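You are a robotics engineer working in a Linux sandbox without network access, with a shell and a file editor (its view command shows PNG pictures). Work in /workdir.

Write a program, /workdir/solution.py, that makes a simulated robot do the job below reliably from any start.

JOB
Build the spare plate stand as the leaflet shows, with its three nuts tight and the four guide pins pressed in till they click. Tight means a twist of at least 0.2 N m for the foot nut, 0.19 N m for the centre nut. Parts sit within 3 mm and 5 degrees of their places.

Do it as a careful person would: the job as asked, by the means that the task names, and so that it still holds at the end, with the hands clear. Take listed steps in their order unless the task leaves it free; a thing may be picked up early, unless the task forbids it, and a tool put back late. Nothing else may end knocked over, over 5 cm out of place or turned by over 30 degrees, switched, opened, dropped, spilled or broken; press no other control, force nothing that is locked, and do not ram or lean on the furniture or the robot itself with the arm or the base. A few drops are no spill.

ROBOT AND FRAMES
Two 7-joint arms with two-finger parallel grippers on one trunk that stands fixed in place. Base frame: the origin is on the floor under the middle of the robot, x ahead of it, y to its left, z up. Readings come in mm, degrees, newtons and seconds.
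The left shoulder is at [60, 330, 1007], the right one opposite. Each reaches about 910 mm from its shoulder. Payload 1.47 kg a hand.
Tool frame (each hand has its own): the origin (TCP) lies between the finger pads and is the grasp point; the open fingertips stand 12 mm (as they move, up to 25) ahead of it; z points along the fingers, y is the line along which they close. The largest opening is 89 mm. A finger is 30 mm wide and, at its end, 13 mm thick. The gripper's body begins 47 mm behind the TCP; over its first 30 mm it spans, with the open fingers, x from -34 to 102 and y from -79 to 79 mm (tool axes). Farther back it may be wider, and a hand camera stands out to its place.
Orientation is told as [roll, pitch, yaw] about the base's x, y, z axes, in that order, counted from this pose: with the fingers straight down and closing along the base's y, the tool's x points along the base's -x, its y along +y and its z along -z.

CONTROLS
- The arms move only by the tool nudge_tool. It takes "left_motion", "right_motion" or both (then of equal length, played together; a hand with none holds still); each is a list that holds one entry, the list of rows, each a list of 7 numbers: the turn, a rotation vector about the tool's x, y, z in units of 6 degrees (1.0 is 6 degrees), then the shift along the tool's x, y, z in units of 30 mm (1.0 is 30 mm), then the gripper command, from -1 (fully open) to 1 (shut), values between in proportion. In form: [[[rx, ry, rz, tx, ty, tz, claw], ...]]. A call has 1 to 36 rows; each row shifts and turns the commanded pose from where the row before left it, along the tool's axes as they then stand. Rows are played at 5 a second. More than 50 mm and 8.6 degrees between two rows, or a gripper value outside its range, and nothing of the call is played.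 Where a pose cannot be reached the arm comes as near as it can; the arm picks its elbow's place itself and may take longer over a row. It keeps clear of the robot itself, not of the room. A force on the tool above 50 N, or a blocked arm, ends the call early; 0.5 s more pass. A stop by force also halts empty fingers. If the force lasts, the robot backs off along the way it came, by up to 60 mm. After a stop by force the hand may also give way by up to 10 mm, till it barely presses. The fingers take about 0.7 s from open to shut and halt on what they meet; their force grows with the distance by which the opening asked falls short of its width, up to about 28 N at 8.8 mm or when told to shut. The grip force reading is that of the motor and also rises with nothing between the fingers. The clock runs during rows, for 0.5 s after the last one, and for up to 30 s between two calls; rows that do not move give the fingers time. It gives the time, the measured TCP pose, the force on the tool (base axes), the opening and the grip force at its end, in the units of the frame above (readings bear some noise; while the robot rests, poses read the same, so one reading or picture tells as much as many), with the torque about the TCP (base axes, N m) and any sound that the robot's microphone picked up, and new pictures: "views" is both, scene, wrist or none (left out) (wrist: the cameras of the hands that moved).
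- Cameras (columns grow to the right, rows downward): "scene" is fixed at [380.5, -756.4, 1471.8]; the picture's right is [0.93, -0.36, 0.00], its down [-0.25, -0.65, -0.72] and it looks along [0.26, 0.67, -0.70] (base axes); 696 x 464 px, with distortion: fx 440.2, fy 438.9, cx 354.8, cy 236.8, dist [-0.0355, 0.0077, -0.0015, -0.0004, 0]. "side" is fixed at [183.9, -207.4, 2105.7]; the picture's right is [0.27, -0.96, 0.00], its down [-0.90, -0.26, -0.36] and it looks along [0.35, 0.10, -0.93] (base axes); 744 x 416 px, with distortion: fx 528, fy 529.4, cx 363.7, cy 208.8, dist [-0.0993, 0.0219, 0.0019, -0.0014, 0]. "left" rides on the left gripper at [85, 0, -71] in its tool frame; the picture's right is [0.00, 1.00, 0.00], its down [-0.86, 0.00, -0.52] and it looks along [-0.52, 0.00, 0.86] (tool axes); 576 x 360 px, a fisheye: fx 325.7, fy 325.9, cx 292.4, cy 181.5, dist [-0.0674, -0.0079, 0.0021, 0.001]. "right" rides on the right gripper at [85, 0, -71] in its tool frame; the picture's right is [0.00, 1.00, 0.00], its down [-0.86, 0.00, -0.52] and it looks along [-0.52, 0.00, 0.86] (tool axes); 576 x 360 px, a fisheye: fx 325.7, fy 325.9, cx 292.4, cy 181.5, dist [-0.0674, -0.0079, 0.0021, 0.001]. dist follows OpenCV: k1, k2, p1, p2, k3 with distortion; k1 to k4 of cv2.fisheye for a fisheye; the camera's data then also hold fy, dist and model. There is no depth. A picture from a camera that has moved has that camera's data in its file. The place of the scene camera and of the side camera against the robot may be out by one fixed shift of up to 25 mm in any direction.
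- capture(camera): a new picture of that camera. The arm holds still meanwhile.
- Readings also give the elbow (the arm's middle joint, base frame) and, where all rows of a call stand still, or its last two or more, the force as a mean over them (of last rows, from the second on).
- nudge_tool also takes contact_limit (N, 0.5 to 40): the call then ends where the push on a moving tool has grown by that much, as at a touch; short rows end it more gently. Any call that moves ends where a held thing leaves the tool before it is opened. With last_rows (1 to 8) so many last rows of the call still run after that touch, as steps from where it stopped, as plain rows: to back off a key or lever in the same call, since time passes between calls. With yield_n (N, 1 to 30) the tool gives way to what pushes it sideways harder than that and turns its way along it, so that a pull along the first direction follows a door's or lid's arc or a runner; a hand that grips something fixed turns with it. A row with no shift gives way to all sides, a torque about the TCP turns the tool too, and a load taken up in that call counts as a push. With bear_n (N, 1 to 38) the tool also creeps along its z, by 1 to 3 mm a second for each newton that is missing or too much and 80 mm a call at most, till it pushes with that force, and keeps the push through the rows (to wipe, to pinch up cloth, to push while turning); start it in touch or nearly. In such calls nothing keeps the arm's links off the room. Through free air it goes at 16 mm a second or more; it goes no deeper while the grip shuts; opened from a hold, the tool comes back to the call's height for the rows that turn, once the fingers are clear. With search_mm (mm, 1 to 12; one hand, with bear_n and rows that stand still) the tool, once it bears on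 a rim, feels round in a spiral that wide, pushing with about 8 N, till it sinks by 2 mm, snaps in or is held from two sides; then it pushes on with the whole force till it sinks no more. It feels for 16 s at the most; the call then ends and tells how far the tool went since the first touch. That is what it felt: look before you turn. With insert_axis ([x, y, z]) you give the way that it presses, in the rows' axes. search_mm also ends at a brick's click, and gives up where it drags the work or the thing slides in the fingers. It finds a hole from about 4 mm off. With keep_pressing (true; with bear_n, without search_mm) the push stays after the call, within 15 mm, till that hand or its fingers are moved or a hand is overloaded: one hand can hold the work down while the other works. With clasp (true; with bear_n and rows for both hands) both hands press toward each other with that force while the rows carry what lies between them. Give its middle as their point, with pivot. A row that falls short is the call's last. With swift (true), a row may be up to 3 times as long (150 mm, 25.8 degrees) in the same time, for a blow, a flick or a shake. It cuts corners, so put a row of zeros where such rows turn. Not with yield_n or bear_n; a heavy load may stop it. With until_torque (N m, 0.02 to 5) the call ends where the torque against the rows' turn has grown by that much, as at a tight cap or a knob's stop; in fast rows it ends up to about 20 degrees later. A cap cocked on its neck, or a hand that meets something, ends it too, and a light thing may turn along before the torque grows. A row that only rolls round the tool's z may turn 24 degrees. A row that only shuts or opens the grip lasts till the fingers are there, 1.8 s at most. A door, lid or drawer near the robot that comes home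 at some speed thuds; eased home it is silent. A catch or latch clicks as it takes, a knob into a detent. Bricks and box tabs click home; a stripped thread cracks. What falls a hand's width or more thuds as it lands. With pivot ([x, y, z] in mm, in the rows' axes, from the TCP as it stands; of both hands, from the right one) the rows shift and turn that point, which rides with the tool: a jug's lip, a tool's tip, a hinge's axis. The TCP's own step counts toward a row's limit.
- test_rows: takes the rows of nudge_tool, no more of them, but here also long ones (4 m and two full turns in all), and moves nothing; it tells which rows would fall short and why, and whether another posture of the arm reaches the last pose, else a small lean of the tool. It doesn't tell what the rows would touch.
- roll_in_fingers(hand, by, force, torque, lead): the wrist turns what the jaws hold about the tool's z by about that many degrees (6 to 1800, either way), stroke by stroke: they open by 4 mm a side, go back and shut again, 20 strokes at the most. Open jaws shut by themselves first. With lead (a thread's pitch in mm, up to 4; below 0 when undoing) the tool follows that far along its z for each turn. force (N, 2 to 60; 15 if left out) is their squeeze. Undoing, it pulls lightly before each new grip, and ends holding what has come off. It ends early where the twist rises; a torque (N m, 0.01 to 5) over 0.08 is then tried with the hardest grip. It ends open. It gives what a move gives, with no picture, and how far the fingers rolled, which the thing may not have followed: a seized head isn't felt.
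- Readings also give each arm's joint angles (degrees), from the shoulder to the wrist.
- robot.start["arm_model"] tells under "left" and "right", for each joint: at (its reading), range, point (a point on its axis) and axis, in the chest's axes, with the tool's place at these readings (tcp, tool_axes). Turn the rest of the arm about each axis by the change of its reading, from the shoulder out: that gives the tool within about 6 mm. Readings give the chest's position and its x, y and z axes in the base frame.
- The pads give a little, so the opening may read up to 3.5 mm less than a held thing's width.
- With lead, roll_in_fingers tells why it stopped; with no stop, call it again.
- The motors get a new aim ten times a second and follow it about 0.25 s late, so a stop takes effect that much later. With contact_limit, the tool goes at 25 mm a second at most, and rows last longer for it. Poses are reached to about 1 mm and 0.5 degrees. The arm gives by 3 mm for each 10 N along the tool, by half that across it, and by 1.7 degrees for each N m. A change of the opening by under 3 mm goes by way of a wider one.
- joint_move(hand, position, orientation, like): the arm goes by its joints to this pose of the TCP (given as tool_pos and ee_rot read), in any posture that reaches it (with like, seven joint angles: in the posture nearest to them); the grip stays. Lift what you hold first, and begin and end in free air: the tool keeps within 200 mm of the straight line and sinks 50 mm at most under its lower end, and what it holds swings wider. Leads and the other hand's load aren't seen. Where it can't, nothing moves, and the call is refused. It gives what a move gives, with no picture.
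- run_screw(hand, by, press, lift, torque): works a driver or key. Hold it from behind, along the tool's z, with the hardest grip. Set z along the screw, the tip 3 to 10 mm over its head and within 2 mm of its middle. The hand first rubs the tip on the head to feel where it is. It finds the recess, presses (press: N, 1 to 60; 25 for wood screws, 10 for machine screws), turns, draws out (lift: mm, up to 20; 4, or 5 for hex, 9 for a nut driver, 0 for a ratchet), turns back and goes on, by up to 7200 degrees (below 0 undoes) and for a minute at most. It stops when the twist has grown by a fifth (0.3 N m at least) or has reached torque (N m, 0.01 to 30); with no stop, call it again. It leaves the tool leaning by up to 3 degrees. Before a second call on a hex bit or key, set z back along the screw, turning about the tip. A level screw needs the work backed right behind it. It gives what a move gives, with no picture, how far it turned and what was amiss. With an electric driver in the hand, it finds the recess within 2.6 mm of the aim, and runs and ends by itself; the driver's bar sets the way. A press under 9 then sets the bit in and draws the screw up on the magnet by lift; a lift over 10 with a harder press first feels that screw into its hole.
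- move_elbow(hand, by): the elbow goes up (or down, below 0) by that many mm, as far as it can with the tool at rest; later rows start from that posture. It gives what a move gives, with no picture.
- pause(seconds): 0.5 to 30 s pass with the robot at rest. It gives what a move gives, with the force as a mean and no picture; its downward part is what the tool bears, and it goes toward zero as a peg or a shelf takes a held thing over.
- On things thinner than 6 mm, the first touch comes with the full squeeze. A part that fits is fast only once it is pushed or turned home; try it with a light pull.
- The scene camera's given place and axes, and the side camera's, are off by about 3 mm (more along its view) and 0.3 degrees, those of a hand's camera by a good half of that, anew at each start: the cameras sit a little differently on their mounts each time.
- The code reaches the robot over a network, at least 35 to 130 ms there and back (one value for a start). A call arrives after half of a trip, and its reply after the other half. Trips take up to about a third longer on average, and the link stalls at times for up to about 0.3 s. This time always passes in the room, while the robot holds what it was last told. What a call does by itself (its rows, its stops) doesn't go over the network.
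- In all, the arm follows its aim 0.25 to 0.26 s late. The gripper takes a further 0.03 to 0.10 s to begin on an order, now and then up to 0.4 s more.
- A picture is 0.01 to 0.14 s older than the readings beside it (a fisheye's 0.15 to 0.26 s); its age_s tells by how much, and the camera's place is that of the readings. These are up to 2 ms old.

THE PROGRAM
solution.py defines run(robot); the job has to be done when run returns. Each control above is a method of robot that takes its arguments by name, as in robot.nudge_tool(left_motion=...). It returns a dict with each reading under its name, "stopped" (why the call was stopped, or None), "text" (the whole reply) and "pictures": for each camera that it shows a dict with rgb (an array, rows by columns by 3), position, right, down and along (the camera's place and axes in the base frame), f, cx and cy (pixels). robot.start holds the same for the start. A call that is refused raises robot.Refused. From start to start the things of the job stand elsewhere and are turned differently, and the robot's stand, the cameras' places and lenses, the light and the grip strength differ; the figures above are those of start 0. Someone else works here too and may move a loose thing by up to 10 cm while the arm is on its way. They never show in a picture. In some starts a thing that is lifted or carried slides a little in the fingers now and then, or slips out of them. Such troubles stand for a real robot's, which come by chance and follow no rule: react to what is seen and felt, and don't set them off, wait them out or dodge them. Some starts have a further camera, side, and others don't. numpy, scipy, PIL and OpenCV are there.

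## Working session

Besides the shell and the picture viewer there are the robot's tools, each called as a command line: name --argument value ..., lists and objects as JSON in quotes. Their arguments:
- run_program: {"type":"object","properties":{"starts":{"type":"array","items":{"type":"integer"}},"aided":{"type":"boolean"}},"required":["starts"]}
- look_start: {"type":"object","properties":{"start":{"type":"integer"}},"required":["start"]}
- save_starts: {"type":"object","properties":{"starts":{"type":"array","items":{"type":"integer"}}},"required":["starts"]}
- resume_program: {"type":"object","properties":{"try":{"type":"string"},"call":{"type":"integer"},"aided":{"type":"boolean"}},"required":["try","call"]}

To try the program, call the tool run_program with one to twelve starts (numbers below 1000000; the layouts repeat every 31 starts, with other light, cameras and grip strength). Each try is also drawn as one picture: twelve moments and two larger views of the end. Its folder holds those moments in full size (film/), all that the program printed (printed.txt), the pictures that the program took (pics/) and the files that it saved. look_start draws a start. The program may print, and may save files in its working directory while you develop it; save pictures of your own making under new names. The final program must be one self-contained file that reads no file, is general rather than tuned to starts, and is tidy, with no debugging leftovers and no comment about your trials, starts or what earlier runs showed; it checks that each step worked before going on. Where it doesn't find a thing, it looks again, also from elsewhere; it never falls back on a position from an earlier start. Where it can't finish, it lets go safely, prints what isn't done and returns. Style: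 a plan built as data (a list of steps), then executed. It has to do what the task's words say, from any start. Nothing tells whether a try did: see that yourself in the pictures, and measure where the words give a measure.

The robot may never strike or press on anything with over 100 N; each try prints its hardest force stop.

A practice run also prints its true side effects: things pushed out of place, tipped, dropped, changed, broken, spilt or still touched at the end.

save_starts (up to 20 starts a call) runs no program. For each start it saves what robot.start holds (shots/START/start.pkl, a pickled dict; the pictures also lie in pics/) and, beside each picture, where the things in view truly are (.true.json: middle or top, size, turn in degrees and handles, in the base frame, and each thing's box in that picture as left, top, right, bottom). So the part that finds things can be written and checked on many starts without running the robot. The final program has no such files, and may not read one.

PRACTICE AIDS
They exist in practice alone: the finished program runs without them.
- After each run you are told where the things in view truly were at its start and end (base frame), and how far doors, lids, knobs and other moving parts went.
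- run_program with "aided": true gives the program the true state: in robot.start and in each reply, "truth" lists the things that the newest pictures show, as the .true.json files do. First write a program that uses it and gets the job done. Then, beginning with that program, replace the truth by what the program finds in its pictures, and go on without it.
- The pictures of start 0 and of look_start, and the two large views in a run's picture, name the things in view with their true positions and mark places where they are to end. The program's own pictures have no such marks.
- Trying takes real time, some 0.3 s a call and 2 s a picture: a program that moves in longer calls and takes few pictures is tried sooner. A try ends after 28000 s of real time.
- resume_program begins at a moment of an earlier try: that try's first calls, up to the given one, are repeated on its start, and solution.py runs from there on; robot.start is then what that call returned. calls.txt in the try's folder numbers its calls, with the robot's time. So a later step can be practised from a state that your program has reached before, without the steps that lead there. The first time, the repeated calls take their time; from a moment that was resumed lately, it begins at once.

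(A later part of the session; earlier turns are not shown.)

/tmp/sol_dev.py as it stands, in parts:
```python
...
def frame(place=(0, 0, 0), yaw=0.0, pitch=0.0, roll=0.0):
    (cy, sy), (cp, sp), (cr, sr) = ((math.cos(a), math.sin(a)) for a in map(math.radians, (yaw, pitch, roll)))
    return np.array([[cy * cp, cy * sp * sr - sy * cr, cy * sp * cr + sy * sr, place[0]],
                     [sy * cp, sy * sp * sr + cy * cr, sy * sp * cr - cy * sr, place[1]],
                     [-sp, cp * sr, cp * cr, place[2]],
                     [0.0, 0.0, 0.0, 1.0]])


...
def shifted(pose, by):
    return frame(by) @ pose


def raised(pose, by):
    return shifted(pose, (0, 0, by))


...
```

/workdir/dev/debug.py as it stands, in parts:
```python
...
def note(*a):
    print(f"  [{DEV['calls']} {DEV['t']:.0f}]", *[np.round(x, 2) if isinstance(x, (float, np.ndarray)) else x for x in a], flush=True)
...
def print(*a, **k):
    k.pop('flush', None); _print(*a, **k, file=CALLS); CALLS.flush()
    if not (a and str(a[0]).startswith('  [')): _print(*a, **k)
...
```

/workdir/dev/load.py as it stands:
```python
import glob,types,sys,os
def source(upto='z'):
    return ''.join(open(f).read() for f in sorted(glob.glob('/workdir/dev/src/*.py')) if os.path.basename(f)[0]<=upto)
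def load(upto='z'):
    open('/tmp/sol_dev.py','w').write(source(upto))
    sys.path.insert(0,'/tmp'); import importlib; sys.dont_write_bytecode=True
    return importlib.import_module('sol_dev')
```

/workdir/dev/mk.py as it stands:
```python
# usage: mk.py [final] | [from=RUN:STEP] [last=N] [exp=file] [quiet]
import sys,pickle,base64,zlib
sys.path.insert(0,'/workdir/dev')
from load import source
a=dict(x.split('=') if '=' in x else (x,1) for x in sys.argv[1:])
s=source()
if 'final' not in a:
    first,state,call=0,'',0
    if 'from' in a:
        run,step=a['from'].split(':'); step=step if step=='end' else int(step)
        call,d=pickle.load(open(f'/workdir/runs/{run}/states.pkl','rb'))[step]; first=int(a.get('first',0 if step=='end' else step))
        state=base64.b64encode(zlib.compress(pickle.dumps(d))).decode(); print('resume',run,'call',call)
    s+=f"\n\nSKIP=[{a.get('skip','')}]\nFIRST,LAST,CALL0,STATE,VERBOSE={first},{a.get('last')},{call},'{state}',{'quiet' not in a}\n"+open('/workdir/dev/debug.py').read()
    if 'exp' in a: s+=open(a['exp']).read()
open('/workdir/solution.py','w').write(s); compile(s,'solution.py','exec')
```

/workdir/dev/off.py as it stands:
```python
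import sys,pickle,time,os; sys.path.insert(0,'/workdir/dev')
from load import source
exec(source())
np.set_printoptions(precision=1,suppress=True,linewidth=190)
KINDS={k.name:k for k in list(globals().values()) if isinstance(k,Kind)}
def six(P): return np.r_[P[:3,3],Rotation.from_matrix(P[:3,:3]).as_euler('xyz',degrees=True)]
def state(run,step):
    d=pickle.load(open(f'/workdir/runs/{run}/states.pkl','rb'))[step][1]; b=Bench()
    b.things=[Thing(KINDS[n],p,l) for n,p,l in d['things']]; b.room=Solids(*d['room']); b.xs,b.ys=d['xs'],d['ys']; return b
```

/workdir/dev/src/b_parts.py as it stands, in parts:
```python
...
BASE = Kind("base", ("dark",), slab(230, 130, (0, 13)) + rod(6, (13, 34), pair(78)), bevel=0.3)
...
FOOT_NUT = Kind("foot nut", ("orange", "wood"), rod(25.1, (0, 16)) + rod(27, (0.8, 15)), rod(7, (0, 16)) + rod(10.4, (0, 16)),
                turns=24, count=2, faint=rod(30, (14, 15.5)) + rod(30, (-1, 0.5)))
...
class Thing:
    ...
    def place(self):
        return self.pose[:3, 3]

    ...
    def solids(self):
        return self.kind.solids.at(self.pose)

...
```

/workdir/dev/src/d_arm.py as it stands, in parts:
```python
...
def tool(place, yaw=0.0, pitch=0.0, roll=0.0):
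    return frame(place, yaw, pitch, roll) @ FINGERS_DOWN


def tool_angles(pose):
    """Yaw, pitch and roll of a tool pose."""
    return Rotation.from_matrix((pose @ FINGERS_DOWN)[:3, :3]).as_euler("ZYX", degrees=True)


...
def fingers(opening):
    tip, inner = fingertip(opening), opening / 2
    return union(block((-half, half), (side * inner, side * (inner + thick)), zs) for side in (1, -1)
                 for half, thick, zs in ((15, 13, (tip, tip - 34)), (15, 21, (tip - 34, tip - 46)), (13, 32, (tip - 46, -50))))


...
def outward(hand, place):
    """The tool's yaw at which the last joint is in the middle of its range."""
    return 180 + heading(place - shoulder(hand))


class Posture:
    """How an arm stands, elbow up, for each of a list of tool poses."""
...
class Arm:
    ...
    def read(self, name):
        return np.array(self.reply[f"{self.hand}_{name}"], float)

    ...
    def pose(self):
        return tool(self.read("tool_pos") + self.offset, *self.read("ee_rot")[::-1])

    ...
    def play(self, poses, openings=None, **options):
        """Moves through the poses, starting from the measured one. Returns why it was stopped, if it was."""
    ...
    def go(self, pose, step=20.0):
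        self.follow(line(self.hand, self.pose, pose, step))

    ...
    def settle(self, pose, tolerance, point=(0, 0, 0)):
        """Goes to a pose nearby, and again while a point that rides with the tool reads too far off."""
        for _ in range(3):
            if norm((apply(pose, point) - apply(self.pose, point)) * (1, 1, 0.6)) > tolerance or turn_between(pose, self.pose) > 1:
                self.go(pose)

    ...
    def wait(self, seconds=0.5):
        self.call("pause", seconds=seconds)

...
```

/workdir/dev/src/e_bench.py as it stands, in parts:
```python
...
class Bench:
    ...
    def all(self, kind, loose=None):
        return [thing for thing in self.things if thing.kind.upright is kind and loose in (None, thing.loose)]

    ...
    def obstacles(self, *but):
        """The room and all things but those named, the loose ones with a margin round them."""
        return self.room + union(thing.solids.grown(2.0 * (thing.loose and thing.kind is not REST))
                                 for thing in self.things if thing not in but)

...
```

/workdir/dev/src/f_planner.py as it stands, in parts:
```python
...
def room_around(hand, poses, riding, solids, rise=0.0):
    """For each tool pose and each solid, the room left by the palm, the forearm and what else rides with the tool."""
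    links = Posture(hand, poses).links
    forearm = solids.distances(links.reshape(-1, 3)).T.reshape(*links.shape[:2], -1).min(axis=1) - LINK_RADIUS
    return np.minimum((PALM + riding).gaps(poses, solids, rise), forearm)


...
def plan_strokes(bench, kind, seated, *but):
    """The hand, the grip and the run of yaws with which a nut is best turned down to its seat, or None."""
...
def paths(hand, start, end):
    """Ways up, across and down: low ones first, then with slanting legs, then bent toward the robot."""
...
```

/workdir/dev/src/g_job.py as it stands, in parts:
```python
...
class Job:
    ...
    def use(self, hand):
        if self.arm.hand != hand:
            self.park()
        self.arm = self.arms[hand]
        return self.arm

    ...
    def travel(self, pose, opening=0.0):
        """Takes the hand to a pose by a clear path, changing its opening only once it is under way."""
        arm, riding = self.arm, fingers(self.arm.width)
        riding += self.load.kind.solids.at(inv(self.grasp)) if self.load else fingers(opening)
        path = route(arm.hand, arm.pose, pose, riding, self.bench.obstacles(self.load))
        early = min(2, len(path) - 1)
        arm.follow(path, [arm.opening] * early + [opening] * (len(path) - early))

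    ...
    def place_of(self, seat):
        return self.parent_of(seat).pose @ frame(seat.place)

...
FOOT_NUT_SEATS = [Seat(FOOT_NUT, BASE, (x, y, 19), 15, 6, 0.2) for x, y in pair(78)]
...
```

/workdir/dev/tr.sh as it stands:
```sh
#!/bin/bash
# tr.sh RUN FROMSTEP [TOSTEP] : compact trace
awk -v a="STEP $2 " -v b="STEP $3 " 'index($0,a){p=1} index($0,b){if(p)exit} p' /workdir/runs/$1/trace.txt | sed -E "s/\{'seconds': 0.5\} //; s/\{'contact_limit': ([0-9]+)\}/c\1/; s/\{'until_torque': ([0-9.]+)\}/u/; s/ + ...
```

```bash
cd /workdir; cat > dev/x6.py <<'EOF'

def EXPERIMENT(robot):
    job = Job(robot); seat = FOOT_NUT_SEATS[0]; nut = job.seated[seat]
    hand, grip, first, last = plan_strokes(job.bench, seat.kind, job.place_of(seat), nut)
    arm = job.use(hand)
    P = frame(job.place_of(seat)[:3, 3] + (0, 0, 3), last) @ grip.pose
    job.travel(raised(P, 25), grip.opening); arm.go(P); arm.settle(P, 0.5); arm.grip(0); arm.wait(1)
    def step(v, n, opening=0):
        for i in range(n):
            arm.play([shifted(arm.pose, v)], [opening]); arm.wait(0.6)
            note('R', np.array(v), arm.pose[:3, 3] - P[:3, 3], arm.force, arm.width)
    y = P[:3, 1] * 1.5; x = np.cross(P[:3, 1], (0, 0, 1)) * 1.5
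    step((0, 0, 0), 1); step(y, 6); step((0, 0, 0), 2); step((0, 0, 0), 1, 50); step((0, 0, 0), 1, 50)
    arm.settle(P, 0.5); arm.grip(0); step((0, 0, 0), 1); step(x, 6); step(-x, 3); step((0, 0, 0), 2, 40)
    arm.settle(P, 0.5); arm.grip(0); step((0, 0, 0), 1); step((0, 0, 1.5), 5); step((0, 0, 0), 2, 40)
EOF
python dev/mk.py from=024_start8:6 exp=dev/x6.py quiet; head -5 runs/024_start8/calls.txt | cut -c1-300
```

```text
resume 024_start8 call 224
1 3.8 s joint_move
2 4.9 s pause
3 5.0 s capture
4 8.8 s joint_move
5 9.9 s pause
```

resume_program --try "024_start8" --call 224 --aided true

```text
start 8: the program ran to its end; ended at 555 s after 77 calls; force stops 0; side effects: ps column is still touched; picture: runs/025_start8/film.png
truly, at the start (base frame, mm): stand column middle [795.0, 130.0, 808.0], turned -77.0 degrees; stand slide middle [636.0, 116.0, 785.0], turned -22.0 degrees; nest carrier middle [577.0, -330.0, 757.0], turned 31.0 degrees; nest rail middle [506.0, 146.0, 748.0], turned 66.0 degrees; nest rail middle [603.0, 243.0, 748.0], turned -87.0 degrees; foot nut middle [698.0, -42.0, 748.0], turned 137.0 degrees; foot nut middle [436.0, -78.0, 748.0], turned -88.0 degrees; centre nut middle [626.0, -356.0, 746.0], turned 169.0 degrees; guide pin middle [450.0, -309.0, 759.0], turned 134.0 degrees; guide pin middle [452.0, -378.0, 759.0], turned -98.0 degrees; guide pin middle [639.0, -486.0, 759.0], turned -32.0 degrees; guide pin middle [446.0, -230.0, 759.0], turned 44.0 degrees; stand base middle [530.0, -75.0, 757.0], turned -90.0 degrees; wooden rest middle [517.0, -316.0, 746.0], turned -87.0 degrees; parts holder middle [530.0, -480.0, 748.0], turned -90.0 degrees
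truly, at the end (base frame, mm): stand column middle [532.0, -66.0, 821.0], turned -91.0 degrees; stand slide middle [636.0, 116.0, 785.0], turned -22.0 degrees; nest carrier middle [577.0, -330.0, 757.0], turned 31.0 degrees; nest rail middle [506.0, 146.0, 748.0], turned 66.0 degrees; nest rail middle [603.0, 243.0, 748.0], turned -87.0 degrees; foot nut middle [698.0, -42.0, 748.0], turned 137.0 degrees; foot nut middle [533.0, 13.0, 767.0], turned 160.0 degrees; centre nut middle [626.0, -356.0, 746.0], turned 169.0 degrees; guide pin middle [450.0, -309.0, 759.0], turned 134.0 degrees; guide pin middle [452.0, -378.0, 759.0], turned -98.0 degrees; guide pin middle [639.0, -486.0, 759.0], turned -32.0 degrees; guide pin middle [446.0, -230.0, 759.0], turned 44.0 degrees; stand base middle [532.0, -65.0, 757.0], turned -91.0 degrees; wooden rest middle [517.0, -316.0, 746.0], turned -87.0 degrees; leaflet middle [784.0, -365.0, 873.0], turned -90.0 degrees
END call 301 t 554 real 235 cpu 2
```

```bash
cd /workdir; grep " R " runs/025_start8/trace.txt | sed -E 's/ +/ /g' | cut -c1-120; head -8 runs/025_start8/trace.txt | cut -c1-200
```

```text
 [233 484] R [0 0 0] [ 2.02 -0.43 0.93] [5.9 3.1 4.9] 27.0
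 [235 486] R [-1.23 0.86 0. ] [ 2.02 -0.43 0.83] [ 8.2 -1.9 3.3] 27.0
 [237 488] R [-1.23 0.86 0. ] [ 2.02 -0.43 0.83] [ 8.1 -1.9 2.5] 27.0
 [239 490] R [-1.23 0.86 0. ] [ 1.92 -0.33 0.83] [11.4 -4.5 0.2] 27.0
 [241 492] R [-1.23 0.86 0. ] [0.12 0.47 0.83] [11. -4.6 0.4] 27.0
 [243 494] R [-1.23 0.86 0. ] [-0.88 0.97 0.93] [11.9 -5.3 0. ] 27.0
 [245 496] R [-1.23 0.86 0. ] [-2.28 1.37 0.93] [11.9 -5.4 1.3] 27.0
 [247 498] R [0 0 0] [-2.28 1.37 0.93] [10.2 -6.9 1.5] 27.0
 [249 500] R [0 0 0] [-2.38 1.37 0.93] [11.8 -6.8 0.6] 27.0
 [251 503] R [0 0 0] [-2.68 3.17 -0.77] [ 0.2 2.7 -1.2] 50.0
 [253 505] R [0 0 0] [-2.68 3.17 -0.77] [-0.1 3.1 -1. ] 50.0
 [259 511] R [0 0 0] [-1.88 0.87 1.33] [-3.5 9.6 4.2] 26.8
 [261 513] R [ 0.86 1.23 -0. ] [-1.88 0.87 1.33] [-5. 8.6 4.7] 26.8
 [263 515] R [ 0.86 1.23 -0. ] [-1.88 0.87 1.33] [-4.2 5.4 3.6] 26.8
 [265 517] R [ 0.86 1.23 -0. ] [-1.88 0.87 1.33] [-5.9 4.8 3.4] 26.8
 [267 519] R [ 0.86 1.23 -0. ] [-1.88 0.87 1.33] [-7.5 3.1 3.7] 26.8
 [269 521] R [ 0.86 1.23 -0. ] [-1.88 0.87 1.33] [-6.7 2.3 4.1] 26.8
 [271 523] R [ 0.86 1.23 -0. ] [-1.88 0.97 1.33] [-5.1 -2.2 2.5] 26.8
 [273 525] R [-0.86 -1.23 0. ] [-1.78 0.97 1.33] [-4. -0.5 0.9] 26.8
 [275 527] R [-0.86 -1.23 0. ] [-1.78 0.97 1.33] [-5.2 2. 1.9] 26.8
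 [277 529] R [-0.86 -1.23 0. ] [-1.78 0.97 1.33] [-4.8 4.3 3.3] 26.8
 [279 532] R [0 0 0] [-2.38 2.07 0.33] [-1.3 2.8 -1.1] 39.5
 [281 534] R [0 0 0] [-2.28 2.07 0.33] [-0.1 2.5 -0.9] 39.5
 [287 540] R [0 0 0] [-1.28 1.27 0.33] [-4.1 7.9 5. ] 26.9
 [289 542] R [0. 0. 1.5] [-1.38 1.27 0.33] [-1.2 5.8 -0.2] 26.9
 [291 544] R [0. 0. 1.5] [-1.28 1.27 0.33] [-2.2 5.9 -2.9] 26.9
 [293 546] R [0. 0. 1.5] [-1.28 1.27 0.33] [-0.6 3.8 -6.8] 26.9
 [295 548] R [0. 0. 1.5] [-1.28 1.27 0.33] [ 0.8 3. -7.9] 26.9
 [297 550] R [0. 0. 1.5] [-1.28 1.27 0.33] [ 0.8 1.7 -11. ] 26.9
 [299 552] R [0 0 0] [-1.68 2.27 -0.47] [ 0.6 2.8 -0.5] 39.6
 [301 554] R [0 0 0] [-1.58 2.27 -0.47] [-0.6 2.7 -1.8] 39.6
225 475.8 nudge l9  [532.4, 11.4, 817.5] [0.2, 38.8, 55.4] F[1.4, 4.0, 0.8] T[-0.02, -0.03, 0.09] w40.6 0.1  
226 476.8 nudge l2  [533.1, 8.5, 794.5] [-0.5, 39.2, 55.0] F[0.7, 4.2, 1.6] T[0.03, -0.03, 0.11] w40.9 0.1  
227 477.6 nudge l1  [533.4, 7.8, 793.7] [0.1, 39.0, 55.3] F[2.1, 3.6, 3.4] T[-0.05, -0.04, 0.11] w41.2 0.2  
228 478.4 nudge l1  [533.1, 7.9, 793.6] [0.1, 39.0, 55.3] F[2.0, 3.4, 1.8] T[-0.06, -0.06, 0.09] w41.2 0.3  
229 479.3 nudge l1  [532.9, 7.9, 793.1] [-0.1, 39.0, 55.1] F[3.4, 2.3, 4.5] T[-0.09, -0.06, 0.03] w41.2 0.3  
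230 480.3 nudge l1  [534.9, 7.9, 794.0] [-0.8, 38.8, 54.6] F[5.8, 1.9, 4.7] T[-0.1, -0.13, 0.07] w27.0 28.0  
231 481.9 pause l {'seconds': 1} [534.9, 7.9, 794.0] [-0.8, 38.8, 54.7] F[5.6, 2.8, 5.1] T[-0.07, -0.1, 0.02] w27.0 28.3  
232 482.8 nudge l1  [534.9, 7.9, 794.0] [-0.8, 38.8, 54.7] F[4.8, 2.3, 5.0] T[-0.08, -0.11, 0.05] w27.0 27.4  
```

```bash
cd /workdir; ls runs/025_start8/film | tr '\n' ' '; grep -E "^22[0-3] " runs/024_start8/trace.txt | cut -c1-170; grep -h "fit f tighten" runs/024_start8/trace.txt; W=150 dev/tr.sh 024_start8 5 6 | sed -n '2,8p;60,64p'
```

```text
00_0s.png 01_33s.png 02_52s.png 03_79s.png 04_130s.png 05_160s.png 06_205s.png 07_245s.png 08_310s.png 09_386s.png 10_456s.png 11_555s.png 220 468.3 nudge l1  [531.6, 9.3, 792.5] [0.3, 39.0, 65.2] F[-13.3, 2.1, 4.1] T[0.01, 0.2, 0.07] w27.7 27.6  
221 470.2 nudge l1  [531.6, 9.3, 792.5] [0.3, 39.0, 65.1] F[0.2, 1.3, 0.1] T[0.02, 0.02, -0.01] w39.6 0.0  
222 472.1 nudge l6  [538.7, 11.9, 902.9] [-1.4, 38.3, 64.5] F[-0.1, 0.5, -0.1] T[0.02, 0.02, -0.02] w39.6 0.1  
223 473.2 pause l {'seconds': 0.5} [538.7, 11.6, 902.8] [-1.4, 38.4, 64.5] F[0.4, 0.0, 0.1] T[0.0, 0.01, -0.02] w39.6 0.0  
  [224 473] fit f tighten foot nut [530.02   5.04 762.21  -0.     0.01  90.03] change [ 0.55  1.62  1.38 -0.    0.    0.  ] sup 0.64
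  [343 747] fit f tighten foot nut [ 529.57 -150.14  758.11   -0.01    0.     89.97] change [-0.79 -0.23 -2.53  0.    0.   -0.  ] sup 0.82
  [488 1059] fit f tighten centre nut [530.16 -70.78 913.41  -0.     0.    89.97] change [-0.27 -0.09 -0.62 -0.    0.   -0.  ] sup 0.86
108 207.5 l24 [524.6 8.0 816.2] [0.4 38.7 125.3] F[-0.2 -0.2 -0.6] T[0.01 0.01 -0.04] w40.4 0.1 
109 208.6 pause l [524.7 8.0 816.2] [0.4 38.7 125.3] F[-0.2 -0.1 -0.4] T[-0.02 0.03 0.01] w40.4 0.0 
 [110 209] fit tighten sight_stand base [529.51 -74.58 739.84 -0. 0.01 90.03] change [-0.72 0.83 -0.01 0. 0. -0.14] sup 0.98
111 210.6 l2 c8 [526.9 8.3 792.7] [-0.1 39.0 125.0] F[0.8 0.6 -0.2] T[0.03 0.01 0.01] w40.4 0.0 
112 213.7 l11 u [533.5 8.4 792.9] [0.1 39.0 55.3] F[-0.6 -0.5 0.9] T[0.02 -0.04 -0.03] w28.1 27.6 
113 216.6 l10 [525.5 9.1 792.6] [-0.3 39.1 125.2] F[0.7 0.1 -0.3] T[0.02 0.02 -0.02] w40.0 0.1 
114 219.6 l11 u [533.3 8.3 794.0] [0.2 39.2 54.9] F[3.3 -3.1 3.8] T[-0.02 0.01 0.01] w27.3 27.8 
165 354.8 l9 [530.4 14.8 791.9] [-0.9 38.7 124.9] F[-7.7 -5.4 -2.8] T[-0.05 0.19 -0.09] w41.7 5.1 
166 356.0 l11 u [525.5 9.6 793.2] [0.3 38.8 125.6] F[0.8 -1.0 0.1] T[0.02 0.0 0.04] w27.2 27.8 STOP row 2 (left): the torque grew by the amount asked 
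167 358.0 l2 [526.6 7.8 792.8] [-0.2 39.0 124.8] F[0.5 -1.0 0.2] T[0.01 0.0 0.03] w40.3 0.1 
168 359.2 l1 [526.2 8.3 793.0] [-0.3 39.0 124.9] F[0.7 1.0 0.1] T[0.05 -0.01 0.03] w27.6 28.3 
169 360.1 l1 [526.6 8.6 792.9] [0.1 39.0 120.3] F[3.0 1.3 4.3] T[0.0 -0.01 0.01] w27.4 27.9 
```

View /workdir/runs/025_start8/film.png

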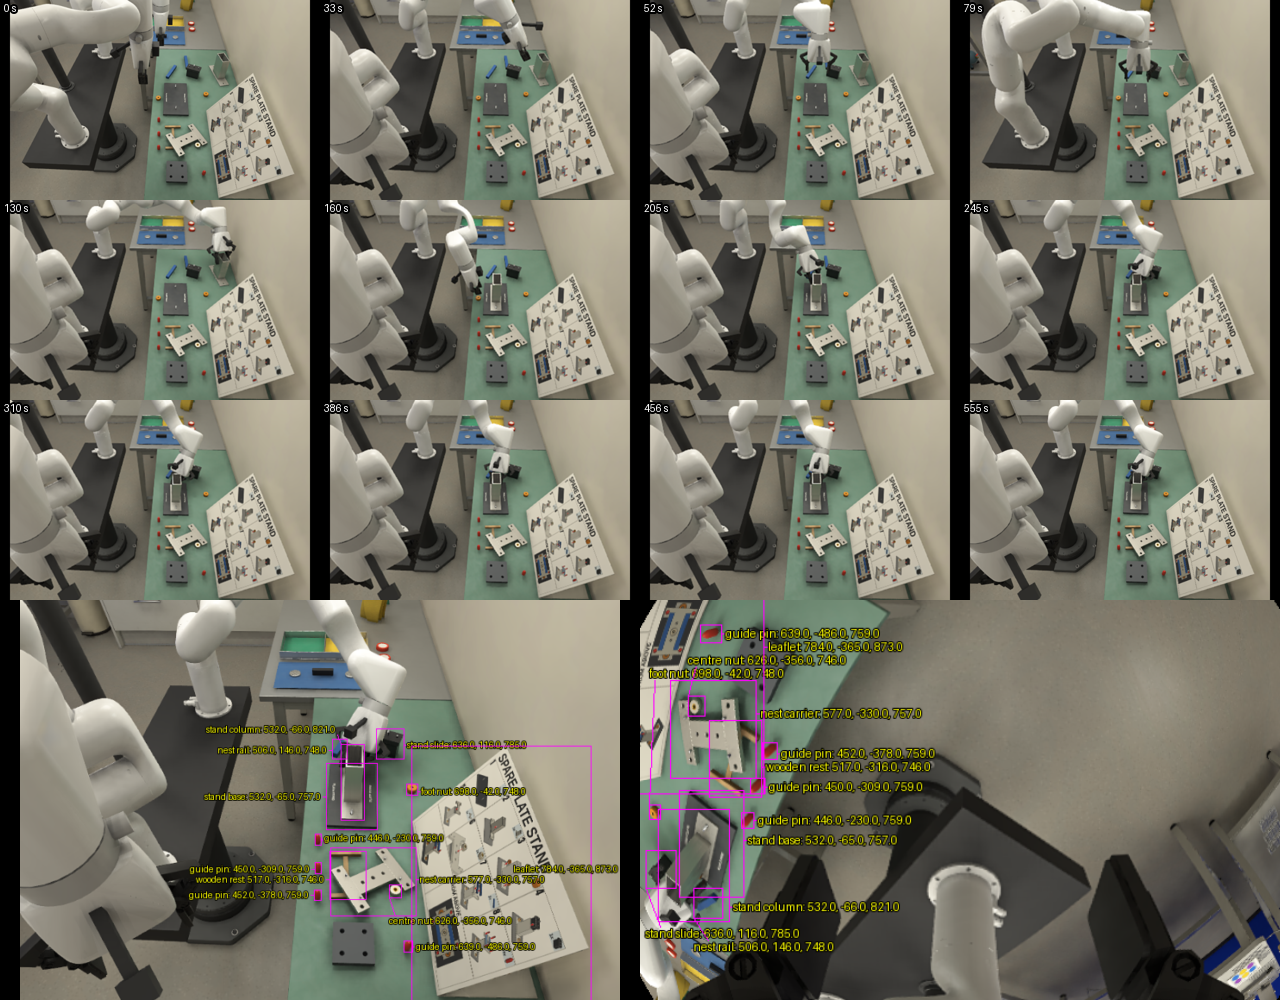

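```bash
cd /workdir; cat > /tmp/t.py <<'EOF'
exec(open('/workdir/dev/off.py').read())
def explain(hand,start,end,riding,solids,n=6):
    ends = room_around(hand, np.array([start, end]), riding, solids); print('ends',ends.min(axis=1))
    for k,path in enumerate(paths(hand,start,end)):
        room = room_around(hand, path, riding, solids)
        away = norm(path[:, :3, 3] - path[[0, -1], None, :3, 3], axis=2)
        needed=np.minimum(6, (ends[:, None].clip(max=3) - 1 + 0.02 * away[..., None]).min(axis=0))
        i,j=np.unravel_index((room-needed).argmin(),room.shape)
        print(k,len(path),'worst at',i,path[i][:3,3],tool_angles(path[i]),'room',room[i,j],'need',needed[i,j],'solid',solids.poses[j][:3,3],solids.halves[j], 'stretch',Posture(hand,path[i]).stretch)
        if k>n: break
b=state('024_start13',7)
nut=[t for t in b.all(FOOT_NUT) if t.place[1]<0][0]; place=b.all(BASE)[0].pose@frame((-78,0,19)); print(six(place))
hand,grip,first,last=plan_strokes(b,FOOT_NUT,place,nut); print(hand,tool_angles(grip.pose),first,last)
end=raised(frame(place[:3,3]+(0,0,3),first)@grip.pose,25); print(six(end),Posture(hand,end).stretch)
explain(hand,tool((529.4,-55.2,902.8),89.7,-18),end,fingers(40)+fingers(40),b.obstacles())
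b=state('024_start11',6)
p=np.array([280,-620,1120]); 
explain('right',tool((485.5,106.5,888),-114.9,-24.1,.7),tool(p,outward('right',p)),fingers(40)+fingers(89),b.obstacles())
EOF
OMP_NUM_THREADS=1 python /tmp/t.py
```

```text
[529.5 -51.  758.7   0.    0.   89.6]
left [  0. -25.   0.] 120.93697155777917 50.936971557779174
[531.3 -54.1 818.1 180.   25.  -59.1] [641.]
ends [20.3  3.5]
0 9 worst at 5 [518.7 -43.8 902.8] [120.9 -25.    0. ] room -4.568528747723107 need 2.3124022169125653 solid [529.3  26.8 824. ] [40.  21.2 65. ] stretch [639.3]
1 9 worst at 5 [510.4 -51.5 902.8] [120.9 -25.    0. ] room 1.0490530302143526 need 2.386210764147631 solid [529.3  26.8 824. ] [40.  21.2 65. ] stretch [638.5]
2 11 worst at 7 [518.5 -43.6 904.1] [120.9 -25.    0. ] room -3.5036530154625183 need 2.319823191035138 solid [529.3  26.8 824. ] [40.  21.2 65. ] stretch [639.3]
3 11 worst at 7 [510.1 -51.4 904.1] [120.9 -25.    0. ] room 0.9674574092438917 need 2.3944017419672727 solid [529.3  26.8 824. ] [40.  21.2 65. ] stretch [638.5]
4 13 worst at 10 [523.3 -47.5 876. ] [120.9 -25.    0. ] room -3.0438008345633705 need 2.5712618654296966 solid [529.3  26.8 824. ] [40.  21.2 65. ] stretch [639.3]
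5 13 worst at 9 [511.3 -50.1 904.9] [120.9 -25.    0. ] room 0.34176131046045555 need 2.3789993104257867 solid [529.3  26.8 824. ] [40.  21.2 65. ] stretch [638.7]
6 14 worst at 11 [521.3 -46.  888. ] [120.9 -25.    0. ] room -4.607752363291041 need 2.384819332181631 solid [529.3  26.8 824. ] [40.  21.2 65. ] stretch [639.2]
7 15 worst at 11 [512.3 -49.  905.4] [120.9 -25.    0. ] room 0.2602023672269098 need 2.367434220471325 solid [529.3  26.8 824. ] [40.  21.2 65. ] stretch [638.8]
ends [  8.2 349.5]
0 29 worst at 0 [478.5  99.4 888. ] [-114.9  -24.1    0.7] room -0.9085521985775387 need 2.0 solid [478.7  25.1 824. ] [40.  21.2 65. ] stretch [639.3]
1 31 worst at 0 [478.5  99.4 888. ] [-114.9  -24.1    0.7] room -0.9085521985775387 need 2.0 solid [478.7  25.1 824. ] [40.  21.2 65. ] stretch [639.3]
2 37 worst at 0 [478.5  99.4 888. ] [-114.9  -24.1    0.7] room -0.9085521985775387 need 2.0 solid [478.7  25.1 824. ] [40.  21.2 65. ] stretch [639.3]
3 39 worst at 0 [478.5  99.4 888. ] [-114.9  -24.1    0.7] room -0.9085521985775387 need 2.0 solid [478.7  25.1 824. ] [40.  21.2 65. ] stretch [639.3]
```

```bash
cd /workdir; W=210 dev/tr.sh 024_start4 14 15 | grep -v "pause" | head -90
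```

```text
 [633 1229] STEP 14 press in guide pin 1
 [633 1229] plan fit left guide pin [532.78 -135.11 740. 0. 0. 0. ] lean 0.0 cost 0.35 goal [580.48 40.62 904.37] cpu 0.87
634 1232.5 l19 [611.8 -34.9 999.2] [-0.2 6.7 122.5] F[0.7 -1.4 0.3] T[0.0 -0.01 0.01] w25.6 0.1 ['left hand out of reach approached as far as the arm can: row 6 (row 6: joint 1 at its end (1 is at the shoulder)
 [636 1234] fit still_there fit guide pin [532.57 -135.1 740. 0. 0. 0. ] change [-0.2 0.02 0. 0. 0. 0. ] sup 0.96
637 1235.9 l16 c8 [600.4 -48.7 971.2] [0.0 5.6 131.5] F[-0.3 -0.6 0.4] T[-0.01 0.0 0.0] w25.6 0.1 ['left hand out of reach approached as far as the arm can: row 3 (row 3: joint 1 at its end (1 is at the shoulde
638 1237.8 l15 c8 [592.9 -56.3 955.2] [-0.2 5.5 137.2] F[-1.4 -0.4 0.5] T[0.01 -0.03 -0.01] w25.6 0.2 STOP row 3 (left): contact; the commanded pose now lies on the row's line as far along as the tool got ['lef
press in guide pin 1: the hand met something on its way down to the guide pin
639 1238.6 l2 [593.3 -55.1 960.0] [-0.1 5.5 137.2] F[-0.4 -0.8 -0.2] T[0.01 -0.02 -0.01] w25.6 0.0 ['left hand out of reach approached as far as the arm can: row 1 (row 1: joint 1 at its end (1 is at the should
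 [639 1239] STEP 14 press in guide pin 1
640 1239.4 l26 [594.6 -53.4 965.3] [-0.1 5.5 137.2] F[-0.2 0.9 0.0] T[0.04 0.0 -0.01] w25.6 0.0 ['left hand out of reach approached as far as the arm can: row 1 (row 1: joint 1 at its end (1 is at the shoulder)
641 1243.7 r25 [509.7 -156.7 1119.0] [-0.1 10.6 -110.4] F[-0.4 -0.8 0.6] T[0.02 0.02 0.01] w88.9 0.0 ['right hand out of reach approached as far as the arm can: row 18 (row 18: the arm would meet the other arm;
644 1248.3 r13 [498.7 -149.4 939.2] [-0.1 31.0 -157.6] F[-0.2 -0.2 0.0] T[-0.01 0.03 0.02] w88.9 0.1 
647 1253.5 r11 [541.9 -146.7 987.0] [-0.8 14.3 149.4] F[-29.0 -0.1 2.6] T[0.23 -1.52 2.18] w88.9 0.0 ['right hand out of reach approached as far as the arm can: row 11 (row 11: the arm would meet the other arm;
 [649 1254] fit examine confirm guide pin [581.59 40.62 908.36 0.02 0.02 89.17] change [1.12 0. -0.01 -0. 0.02 -0. ] sup 0.37
 [649 1254] confirm guide pin 0.37 1.14 [nan nan 0.]
 [649 1254] discover examine 3 ['guide pin'] -> cpu 3.22
650 1258.8 r7 [542.1 -146.8 991.1] [-0.3 14.4 149.5] F[-28.4 0.1 -0.4] T[-0.1 -1.29 2.18] w88.5 0.0 ['right hand out of reach approached as far as the arm can: row 1 (row 1: the arm would meet the other arm; sh
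653 1261.0 r7 [542.2 -146.8 991.2] [-0.3 14.4 149.5] F[-28.7 -0.3 0.0] T[-0.05 -1.3 2.12] w88.5 0.0 ['right hand out of reach approached as far as the arm can: row 1 (row 1: the arm would meet the other arm; sh
 [655 1262] discover search 2 ['guide pin'] -> guide pin [533. -134. 740. 0. 0. 0.] cpu 0.32
656 1265.9 r18 [552.9 -136.5 998.2] [-4.2 12.8 -132.0] F[16.3 -13.8 0.1] T[1.28 1.33 -1.67] w88.5 0.1 ['right hand out of reach approached as far as the arm can: row 13 (row 13: the arm would meet the other arm
659 1269.5 r7 [496.0 -140.7 932.9] [3.2 31.7 -151.2] F[-0.2 -0.2 -0.3] T[-0.01 0.0 -0.02] w88.5 0.0 
662 1273.8 r12 [538.7 -125.5 988.1] [0.7 15.7 154.3] F[-27.9 24.8 1.4] T[-0.77 -1.4 2.7] w90.0 1.8 ['right hand out of reach approached as far as the arm can: row 12 (row 12: the arm would meet the other arm; s
 [664 1275] fit examine confirm guide pin [579.93 40.2 908.26 -0.03 0.01 89.17] change [-0.55 -0.41 -0.11 0.02 -0.02 0. ] sup 0.54
 [664 1275] confirm guide pin 0.54 0.56 [nan nan 0.]
 [664 1275] discover examine 3 ['guide pin'] -> guide pin [533. -135. 740. 0. 0. 0.] cpu 0.81
 [664 1275] plan fit left guide pin [532.93 -134.85 740. 0. 0. 0. ] lean 10.0 cost 0.98 goal [580.48 40.62 904.37] cpu 0.66
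665 1277.5 r20 [539.2 -125.3 987.7] [0.6 15.8 154.1] F[-27.8 25.8 1.8] T[-0.81 -1.42 2.81] w90.0 2.0 ['right hand out of reach approached as far as the arm can: row 1 (row 1: the arm would meet the other arm; s
666 1278.5 l13 [605.4 -39.8 959.7] [0.3 2.9 140.9] F[15.4 12.7 -5.9] T[-0.23 0.41 0.22] w85.0 0.1 ['left hand out of reach approached as far as the arm can: row 1 (row 1: joint 1 at its end (1 is at the shoulde
 [668 1280] fit still_there fit guide pin [532.57 -135.11 740. 0. 0. 0. ] change [-0.36 -0.26 0. 0. 0. 0. ] sup 0.98
669 1280.6 l13 c8 [604.4 -42.2 961.2] [1.6 4.2 139.1] F[14.5 9.2 -5.7] T[-0.37 1.15 0.21] w26.5 0.1 ['left hand out of reach approached as far as the arm can: row 1 (row 1: the arm would meet the other arm; sho
670 1281.4 l15 c8 [604.2 -42.2 961.2] [1.6 4.2 139.2] F[14.1 9.1 -5.8] T[-0.41 1.18 0.25] w26.5 0.0 ['left hand out of reach approached as far as the arm can: row 1 (row 1: the arm would meet the other arm; sho
 [672 1282] fit still_there fit guide pin [532.41 -135.33 740. 0. 0. 0. ] change [-0.17 -0.23 0. 0. 0. 0. ] sup 0.96
673 1283.5 l11 [604.2 -42.2 961.2] [1.6 4.3 139.3] F[14.3 10.3 -4.4] T[-0.47 1.16 0.28] w26.5 0.1 ['left hand out of reach approached as far as the arm can: row 1 (row 1: the arm would meet the other arm; short
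674 1284.3 l11 [604.2 -42.2 961.2] [1.6 4.3 139.3] F[14.3 10.3 -5.5] T[-0.42 1.13 0.23] w26.5 0.0 ['left hand out of reach approached as far as the arm can: row 1 (row 1: the arm would meet the other arm; short
675 1285.1 l11 [604.2 -42.2 961.2] [1.6 4.3 139.3] F[14.9 10.6 -5.6] T[-0.44 1.14 0.26] w26.5 0.1 ['left hand out of reach approached as far as the arm can: row 1 (row 1: the arm would meet the other arm; short
676 1286.1 l1 [604.0 -41.9 961.1] [1.5 4.5 139.3] F[15.8 10.7 -6.1] T[-0.41 1.21 0.31] w0.0 19.0 
 [678 1287] fit carry_out take guide pin [569.35 -19.62 739.26 -1.73 -0.66 -25.79] change [-0. 0. -0. 0. 0. 0.] sup 0.0
press in guide pin 1: the fingers did not get a proper hold of the guide pin
679 1288.2 l1 [605.9 -42.1 959.9] [1.3 4.8 138.8] F[12.2 8.6 -4.0] T[-0.41 0.97 0.15] w0.0 19.3 
680 1289.0 l2 [606.3 -41.5 960.9] [1.1 4.8 138.8] F[12.1 8.9 -5.4] T[-0.34 0.91 0.16] w0.0 19.0 ['left hand out of reach approached as far as the arm can: row 1 (row 1: joint 1 at its end (1 is at the shoulder)
 [680 1289] STEP 14 press in guide pin 1
681 1289.8 l14 [606.1 -40.6 964.7] [1.1 4.7 139.2] F[12.0 8.4 -8.9] T[-0.15 0.85 0.23] w0.0 19.1 ['left hand out of reach approached as far as the arm can: row 1 (row 1: joint 1 at its end (1 is at the shoulder
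684 1291.9 l9 [606.5 -39.4 967.7] [0.7 4.6 139.2] F[12.3 7.7 -9.8] T[-0.1 0.78 0.28] w80.2 0.1 ['left hand out of reach approached as far as the arm can: row 1 (row 1: joint 1 at its end (1 is at the shoulder);
687 1294.1 l13 [606.3 -37.8 970.3] [0.4 4.5 139.4] F[12.8 7.2 -12.8] T[0.12 0.61 0.21] w87.8 0.1 ['left hand out of reach approached as far as the arm can: row 1 (row 1: joint 1 at its end (1 is at the shoulder
 [689 1295] fit examine confirm guide pin [580.55 40.68 908.37 -0. 0.02 89.17] change [0.08 0.06 0. -0. 0. -0. ] sup 0.11
 [689 1295] confirm guide pin 0.11 0.08 [nan 0. 0.]
 [689 1295] discover examine 3 ['guide pin'] -> guide pin [532. -135. 740. 0. 0. 0.] cpu 3.0
 [689 1295] plan fit left guide pin [532.46 -135.27 740. 0. 0. 0. ] lean -10.0 cost 0.85 goal [580.48 40.62 904.37] cpu 0.78
690 1300.4 l11 [606.1 -37.8 970.6] [0.3 4.5 139.4] F[11.6 8.1 -13.5] T[0.1 0.63 0.25] w87.8 0.1 ['left hand out of reach approached as far as the arm can: row 1 (row 1: joint 1 at its end (1 is at the shoulder)
 [692 1301] fit still_there fit guide pin [532.38 -135.38 740. 0. 0. 0. ] change [-0.08 -0.12 0. 0. 0. 0. ] sup 0.98
693 1303.0 l14 c8 [605.2 -38.8 968.9] [1.0 4.5 138.9] F[14.5 6.2 -11.1] T[-0.1 0.77 0.39] w26.5 0.0 ['left hand out of reach approached as far as the arm can: row 1 (row 1: joint 1 at its end (1 is at the shoul
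694 1303.8 l15 c8 [605.1 -39.2 967.1] [1.0 4.6 138.3] F[14.6 6.8 -9.8] T[-0.24 0.85 0.42] w26.5 0.2 ['left hand out of reach approached as far as the arm can: row 1 (row 1: joint 1 at its end (1 is at the shoul
 [696 1305] fit still_there fit guide pin [532.47 -135.16 740. 0. 0. 0. ] change [0.09 0.22 0. 0. 0. 0. ] sup 0.98
697 1305.9 l11 [605.1 -40.5 964.1] [1.4 4.6 137.4] F[16.5 7.6 -7.5] T[-0.45 0.87 0.52] w26.5 0.1 ['left hand out of reach approached as far as the arm can: row 1 (row 1: joint 1 at its end (1 is at the shoulder
698 1306.7 l11 [604.5 -41.2 961.9] [1.6 4.5 136.8] F[16.9 7.8 -6.3] T[-0.55 0.94 0.53] w26.5 0.2 ['left hand out of reach approached as far as the arm can: row 1 (row 1: joint 1 at its end (1 is at the shoulder
699 1307.5 l11 [603.6 -41.5 959.8] [2.0 4.3 136.2] F[19.0 8.3 -5.3] T[-0.65 1.12 0.61] w26.5 0.0 ['left hand out of reach approached as far as the arm can: row 1 (row 1: joint 1 at its end (1 is at the shoulder
700 1308.7 l1 [603.9 -41.3 959.9] [1.9 4.5 136.1] F[18.5 8.0 -4.8] T[-0.55 1.13 0.54] w0.0 18.3 
 [702 1310] fit carry_out take guide pin [660.19 -107.55 737.89 1.43 2.13 45.9 ] change [-6.04 4.39 -2.25 0.84 1.21 0.01] sup 0.0
press in guide pin 1: the fingers did not get a proper hold of the guide pin
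703 1310.9 l1 [605.7 -40.7 959.6] [1.7 4.5 135.6] F[13.6 6.9 -3.5] T[-0.37 0.92 0.35] w0.0 18.7 
704 1311.7 l2 [605.7 -40.7 959.3] [1.8 4.5 135.7] F[13.9 6.3 -3.9] T[-0.41 0.94 0.4] w0.0 18.6 ['left hand out of reach approached as far as the arm can: row 1 (row 1: joint 1 at its end (1 is at the shoulder);
 [704 1312] STEP 14 press in guide pin 1
705 1312.5 l26 [606.1 -39.7 962.8] [1.4 4.3 135.8] F[13.5 6.0 -7.8] T[-0.2 0.75 0.42] w0.0 18.9 ['left hand out of reach approached as far as the arm can: row 1 (row 1: joint 1 at its end (1 is at the shoulder)
706 1313.5 r19 [546.7 -151.0 1019.7] [0.9 13.6 147.6] F[-8.4 -6.5 -8.6] T[-0.33 -0.17 0.39] w85.5 0.0 ['right hand out of reach approached as far as the arm can: row 2 (row 2: the arm would meet the other arm; 
709 1315.5 r11 [546.5 -151.2 1021.1] [1.2 13.5 147.4] F[-7.5 -6.5 -9.0] T[-0.33 -0.04 0.31] w85.5 0.0 ['right hand out of reach approached as far as the arm can: row 1 (row 1: the arm would meet the other arm; 
712 1317.7 r7 [546.6 -151.2 1021.1] [1.2 13.5 147.4] F[-7.3 -6.4 -9.2] T[-0.38 -0.03 0.31] w85.5 0.0 ['right hand out of reach approached as far as the arm can: row 1 (row 1: the arm would meet the other arm; s
 [714 1319] fit examine confirm guide pin [580.84 40.26 908.26 -0. 0.01 89.17] change [0.37 -0.36 -0.11 0.01 0.01 -0. ] sup 0.42
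 [714 1319] confirm guide pin 0.42 0.37 [0. 0. 0.]
 [714 1319] discover examine 3 ['guide pin'] -> guide pin [533. -134. 740. 0. 0. 0.] cpu 1.27
 [714 1319] plan fit left guide pin [532.66 -134.11 740. 0. 0. 0. ] lean 0.0 cost 1.05 goal [580.48 40.62 904.37] cpu 0.78
715 1322.0 r18 [546.7 -151.3 1021.2] [1.2 13.5 147.3] F[-6.8 -6.3 -9.2] T[-0.34 -0.08 0.29] w85.5 0.1 ['right hand out of reach approached as far as the arm can: row 1 (row 1: the arm would meet the other arm; 
716 1323.7 l12 [602.7 -42.8 978.5] [2.3 5.8 135.4] F[7.6 6.9 6.6] T[-0.84 0.85 0.07] w88.7 0.1 ['left hand out of reach approached as far as the arm can: row 1 (row 1: joint 1 at its end (1 is at the shoulder);
 [718 1325] fit still_there fit guide pin [532.56 -135.05 740. 0. 0. 0. ] change [-0.11 -0.95 0. 0. 0. 0. ] sup 1.0
719 1325.9 l14 c8 [603.1 -43.3 978.1] [2.3 5.9 135.3] F[8.7 7.0 7.2] T[-0.95 0.82 0.04] w20.3 0.0 ['left hand out of reach approached as far as the arm can: row 1 (row 1: the arm would meet the other arm; short
720 1326.7 l16 c8 [603.0 -43.4 978.0] [2.3 5.9 135.3] F[6.9 7.3 8.2] T[-0.92 0.78 0.09] w20.3 0.0 ['left hand out of reach approached as far as the arm can: row 1 (row 1: the arm would meet the other arm; short
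 [722 1328] fit still_there fit guide pin [532.61 -135.38 740. 0. 0. 0. ] change [0.05 -0.33 0. 0. 0. 0. ] sup 0.98
723 1328.9 l12 [603.0 -43.4 978.0] [2.3 5.9 135.3] F[7.0 7.1 6.3] T[-0.94 0.76 0.09] w20.3 0.0 ['left hand out of reach approached as far as the arm can: row 1 (row 1: the arm would meet the other arm; short by
724 1329.7 l12 [603.0 -43.4 978.0] [2.3 5.9 135.3] F[6.3 7.0 7.1] T[-0.93 0.76 0.09] w20.3 0.0 ['left hand out of reach approached as far as the arm can: row 1 (row 1: the arm would meet the other arm; short by
725 1330.4 l12 [603.0 -43.4 978.0] [2.3 5.9 135.3] F[7.5 7.1 6.5] T[-0.92 0.81 0.07] w20.3 0.0 ['left hand out of reach approached as far as the arm can: row 1 (row 1: the arm would meet the other arm; short by
726 1331.4 l1 [602.6 -43.0 977.9] [2.4 5.9 135.2] F[6.3 7.1 7.4] T[-0.92 0.78 0.1] w0.0 18.0 
 [728 1332] fit carry_out take guide pin [556.25 -10.14 736.5 -2.29 -3.35 -44.9 ] change [-0. -0. 0. -0. 0. -0.] sup 0.0
press in guide pin 1: the fingers did not get a proper hold of the guide pin
729 1333.6 l1 [603.2 -42.2 979.0] [2.1 5.8 135.0] F[5.2 5.6 6.5] T[-0.81 0.68 0.08] w0.0 18.3 
730 1334.3 l2 [603.0 -41.0 981.9] [2.0 5.9 135.3] F[4.6 6.7 4.5] T[-0.67 0.6 0.11] w0.0 18.6 ['left hand out of reach approached as far as the arm can: row 1 (row 1: joint 1 at its end (1 is at the shoulder); s
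 [730 1334] STEP 14 press in guide pin 1
731 1335.2 l14 [602.6 -40.9 984.9] [1.7 5.9 135.1] F[4.8 6.2 2.3] T[-0.66 0.41 0.04] w0.0 18.8 ['left hand out of reach approached as far as the arm can: row 1 (row 1: joint 1 at its end (1 is at the shoulder);
734 1337.4 l8 [601.9 -39.9 988.1] [1.1 6.0 135.1] F[3.4 6.8 0.3] T[-0.6 0.27 -0.01] w79.2 0.1 ['left hand out of reach approached as far as the arm can: row 1 (row 1: joint 1 at its end (1 is at the shoulder); 
737 1339.5 l11 [601.8 -39.9 989.9] [1.1 5.8 135.4] F[1.8 3.6 -0.9] T[-0.27 0.19 -0.04] w88.8 0.0 ['left hand out of reach approached as far as the arm can: row 1 (row 1: joint 1 at its end (1 is at the shoulder
 [739 1341] fit examine confirm guide pin [580.76 40.45 908.31 -0. 0.02 89.17] change [0.28 -0.17 -0.06 0. 0.01 -0. ] sup 0.28
 [739 1341] confirm guide pin 0.28 0.29 [nan 0. 0.]
```

```bash
cd /workdir; grep -h "out of reach" runs/024_start*/trace.txt | sed -E "s/.*(row [0-9]+: [^;,)]*).*/\1/; s/row [0-9]+: //" | sort | uniq -c | sort -rn | head; for s in 3 5 8 10 11 12 13; do echo $s $(grep -c "out of reach" runs/024_start$s/trace.txt); done; grep "^634 " runs/024_start4/trace.txt; W=130 dev/tr.sh 024_start4 12 14 | grep -E "^[0-9]+ .* [lr][0-9]{2} |STEP|plan"; python - <<'EOF'
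import pickle
s=pickle.load(open('/workdir/shots/0/start.pkl','rb'))
print([ (j['at'],j['range']) for j in s['arm_model']['left']['joints']] if 'joints' in s['arm_model']['left'] else s['arm_model']['left'])
print([ (j['at'],j['range']) for j in s['arm_model']['right']['joints']] if 'joints' in s['arm_model']['right'] else '')
print(list(s))
EOF
```

```text
     28 the arm would meet the other arm
     25 joint 1 at its end (1 is at the shoulder
      8 the arm is stretched
3 0
5 0
8 0
10 0
11 4
12 0
13 4
634 1232.5 nudge l19  [611.8, -34.9, 999.2] [-0.2, 6.7, 122.5] F[0.7, -1.4, 0.3] T[0.0, -0.01, 0.01] w25.6 0.1  ['left hand out of reach, approached as far as the arm can: row 6 (row 6: joint 1 at its end (1 is at the shoulder); short by 6.0 mm and 2.0 degrees)']
 [530 1102] STEP 12 lay rail 1
 [530 1102] plan fit left rail [628.99 227.88 740. 0. 0. 34.68] lean 10.0 cost 2.68 goal [598.2 -21.98 911.97] cpu 0.18
531 1108.2 r25 [279.4 -617.5 1121.3] [-0.2 0.1 127.1] F[0.8 0.1 -0.9] T[-0.03 0.0 -0.02] w88.9 0.0 
532 1114.4 l24 [651.8 244.6 832.0] [0.0 10.0 -145.4] F[0.7 0.6 0.0] T[0.01 -0.01 0.0] w30.5 0.1 
544 1130.7 l24 [598.3 -50.4 970.6] [-0.1 10.0 89.2] F[0.0 1.0 -1.1] T[0.0 0.02 0.0] w18.2 24.2 
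 [605 1194] STEP 13 lay rail 2
 [605 1194] plan fit left rail [533.04 251.66 740. 0. 0. 103.4 ] lean 10.0 cost 3.49 goal [661.01 -22.88 912.34] cpu 0.09
606 1198.7 l16 [522.8 294.2 828.3] [0.1 10.1 103.3] F[0.9 0.4 -0.1] T[0.03 0.01 0.02] w29.6 0.0 
618 1213.2 l16 [659.2 19.9 969.2] [0.3 10.1 89.1] F[0.7 0.3 -0.7] T[0.02 0.02 -0.02] w18.1 24.8 
{'at': [36.81, -22.89, -15.21, 119.74, -5.91, 82.47, -156.45], 'range': [[-175.0, 175.0], [-116.0, 118.0], [-175.0, 175.0], [-3.0, 181.0], [-175.0, 175.0], [-95.0, 178.0], [-175.0, 175.0]], 'point': [[60.0, 330.0, 0.0], [60.0, 330.0, 0.0], [-31.3, 398.3, 269.9], [14.4, 381.4, 289.6], [338.1, 249.1, 321.1], [338.1, 249.1, 321.1], [407.8, 218.8, 224.2]], 'axis': [[0.0, 0.0, -1.0], [0.5992, 0.8006, 0.0], [0.3115, -0.2331, -0.9212], [0.3846, 0.9174, -0.1021], [-0.909, 0.3957, 0.1311], [0.3991, 0.9169, 0.0], [0.0, 0.0, 1.0]], 'slides': [False, False, False, False, False, False, False], 'tcp': [407.8, 218.8, 74.4], 'tool_axes': [[-1.0, -0.0005, 0.0], [-0.0005, 1.0, 0.0], [0.0, 0.0, -1.0]]}

['stopped', 'text', 'time', 'left_tool_pos', 'left_ee_rot', 'left_ft_force', 'left_torque', 'left_gripper_width', 'left_finger_force', 'left_joint angles', 'left_elbow', 'right_tool_pos', 'right_ee_rot', 'right_ft_force', 'right_torque', 'right_gripper_width', 'right_finger_force', 'right_joint angles', 'right_elbow', 'chest position', 'chest axes', 'pictures', 'arm_model']
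```

```bash
cd /workdir; ls runs/024_start4/film | tr '\n' ' '; ls runs/024_start4 | head; ls runs/024_start4/pics | wc -l; ls runs/024_start4/pics | tail -3; cat runs/024_start4/pics/$(ls runs/024_start4/pics | grep json | tail -1) | head -c 600
```

```text
00_0s.png 01_57s.png 02_124s.png 03_193s.png 04_306s.png 05_479s.png 06_661s.png 07_865s.png 08_1068s.png 09_1315s.png 10_1620s.png 11_1924s.png calls.txt
film
film.png
pics
printed.txt
solution.py
states.pkl
trace.txt
views.pkl
326
988_right.png
991_right.json
991_right.png
{"position": [735.8, 71.2, 1055.0], "right": [0.5003, -0.8658, -0.0028], "down": [-0.8419, -0.4873, 0.2317], "along": [-0.202, -0.1136, -0.9728], "f": 325.7, "cx": 292.4, "cy": 181.5, "fy": 325.9, "dist": [-0.0674, -0.0079, 0.0021, 0.001], "model": "fisheye", "age_s": 0.203}
```

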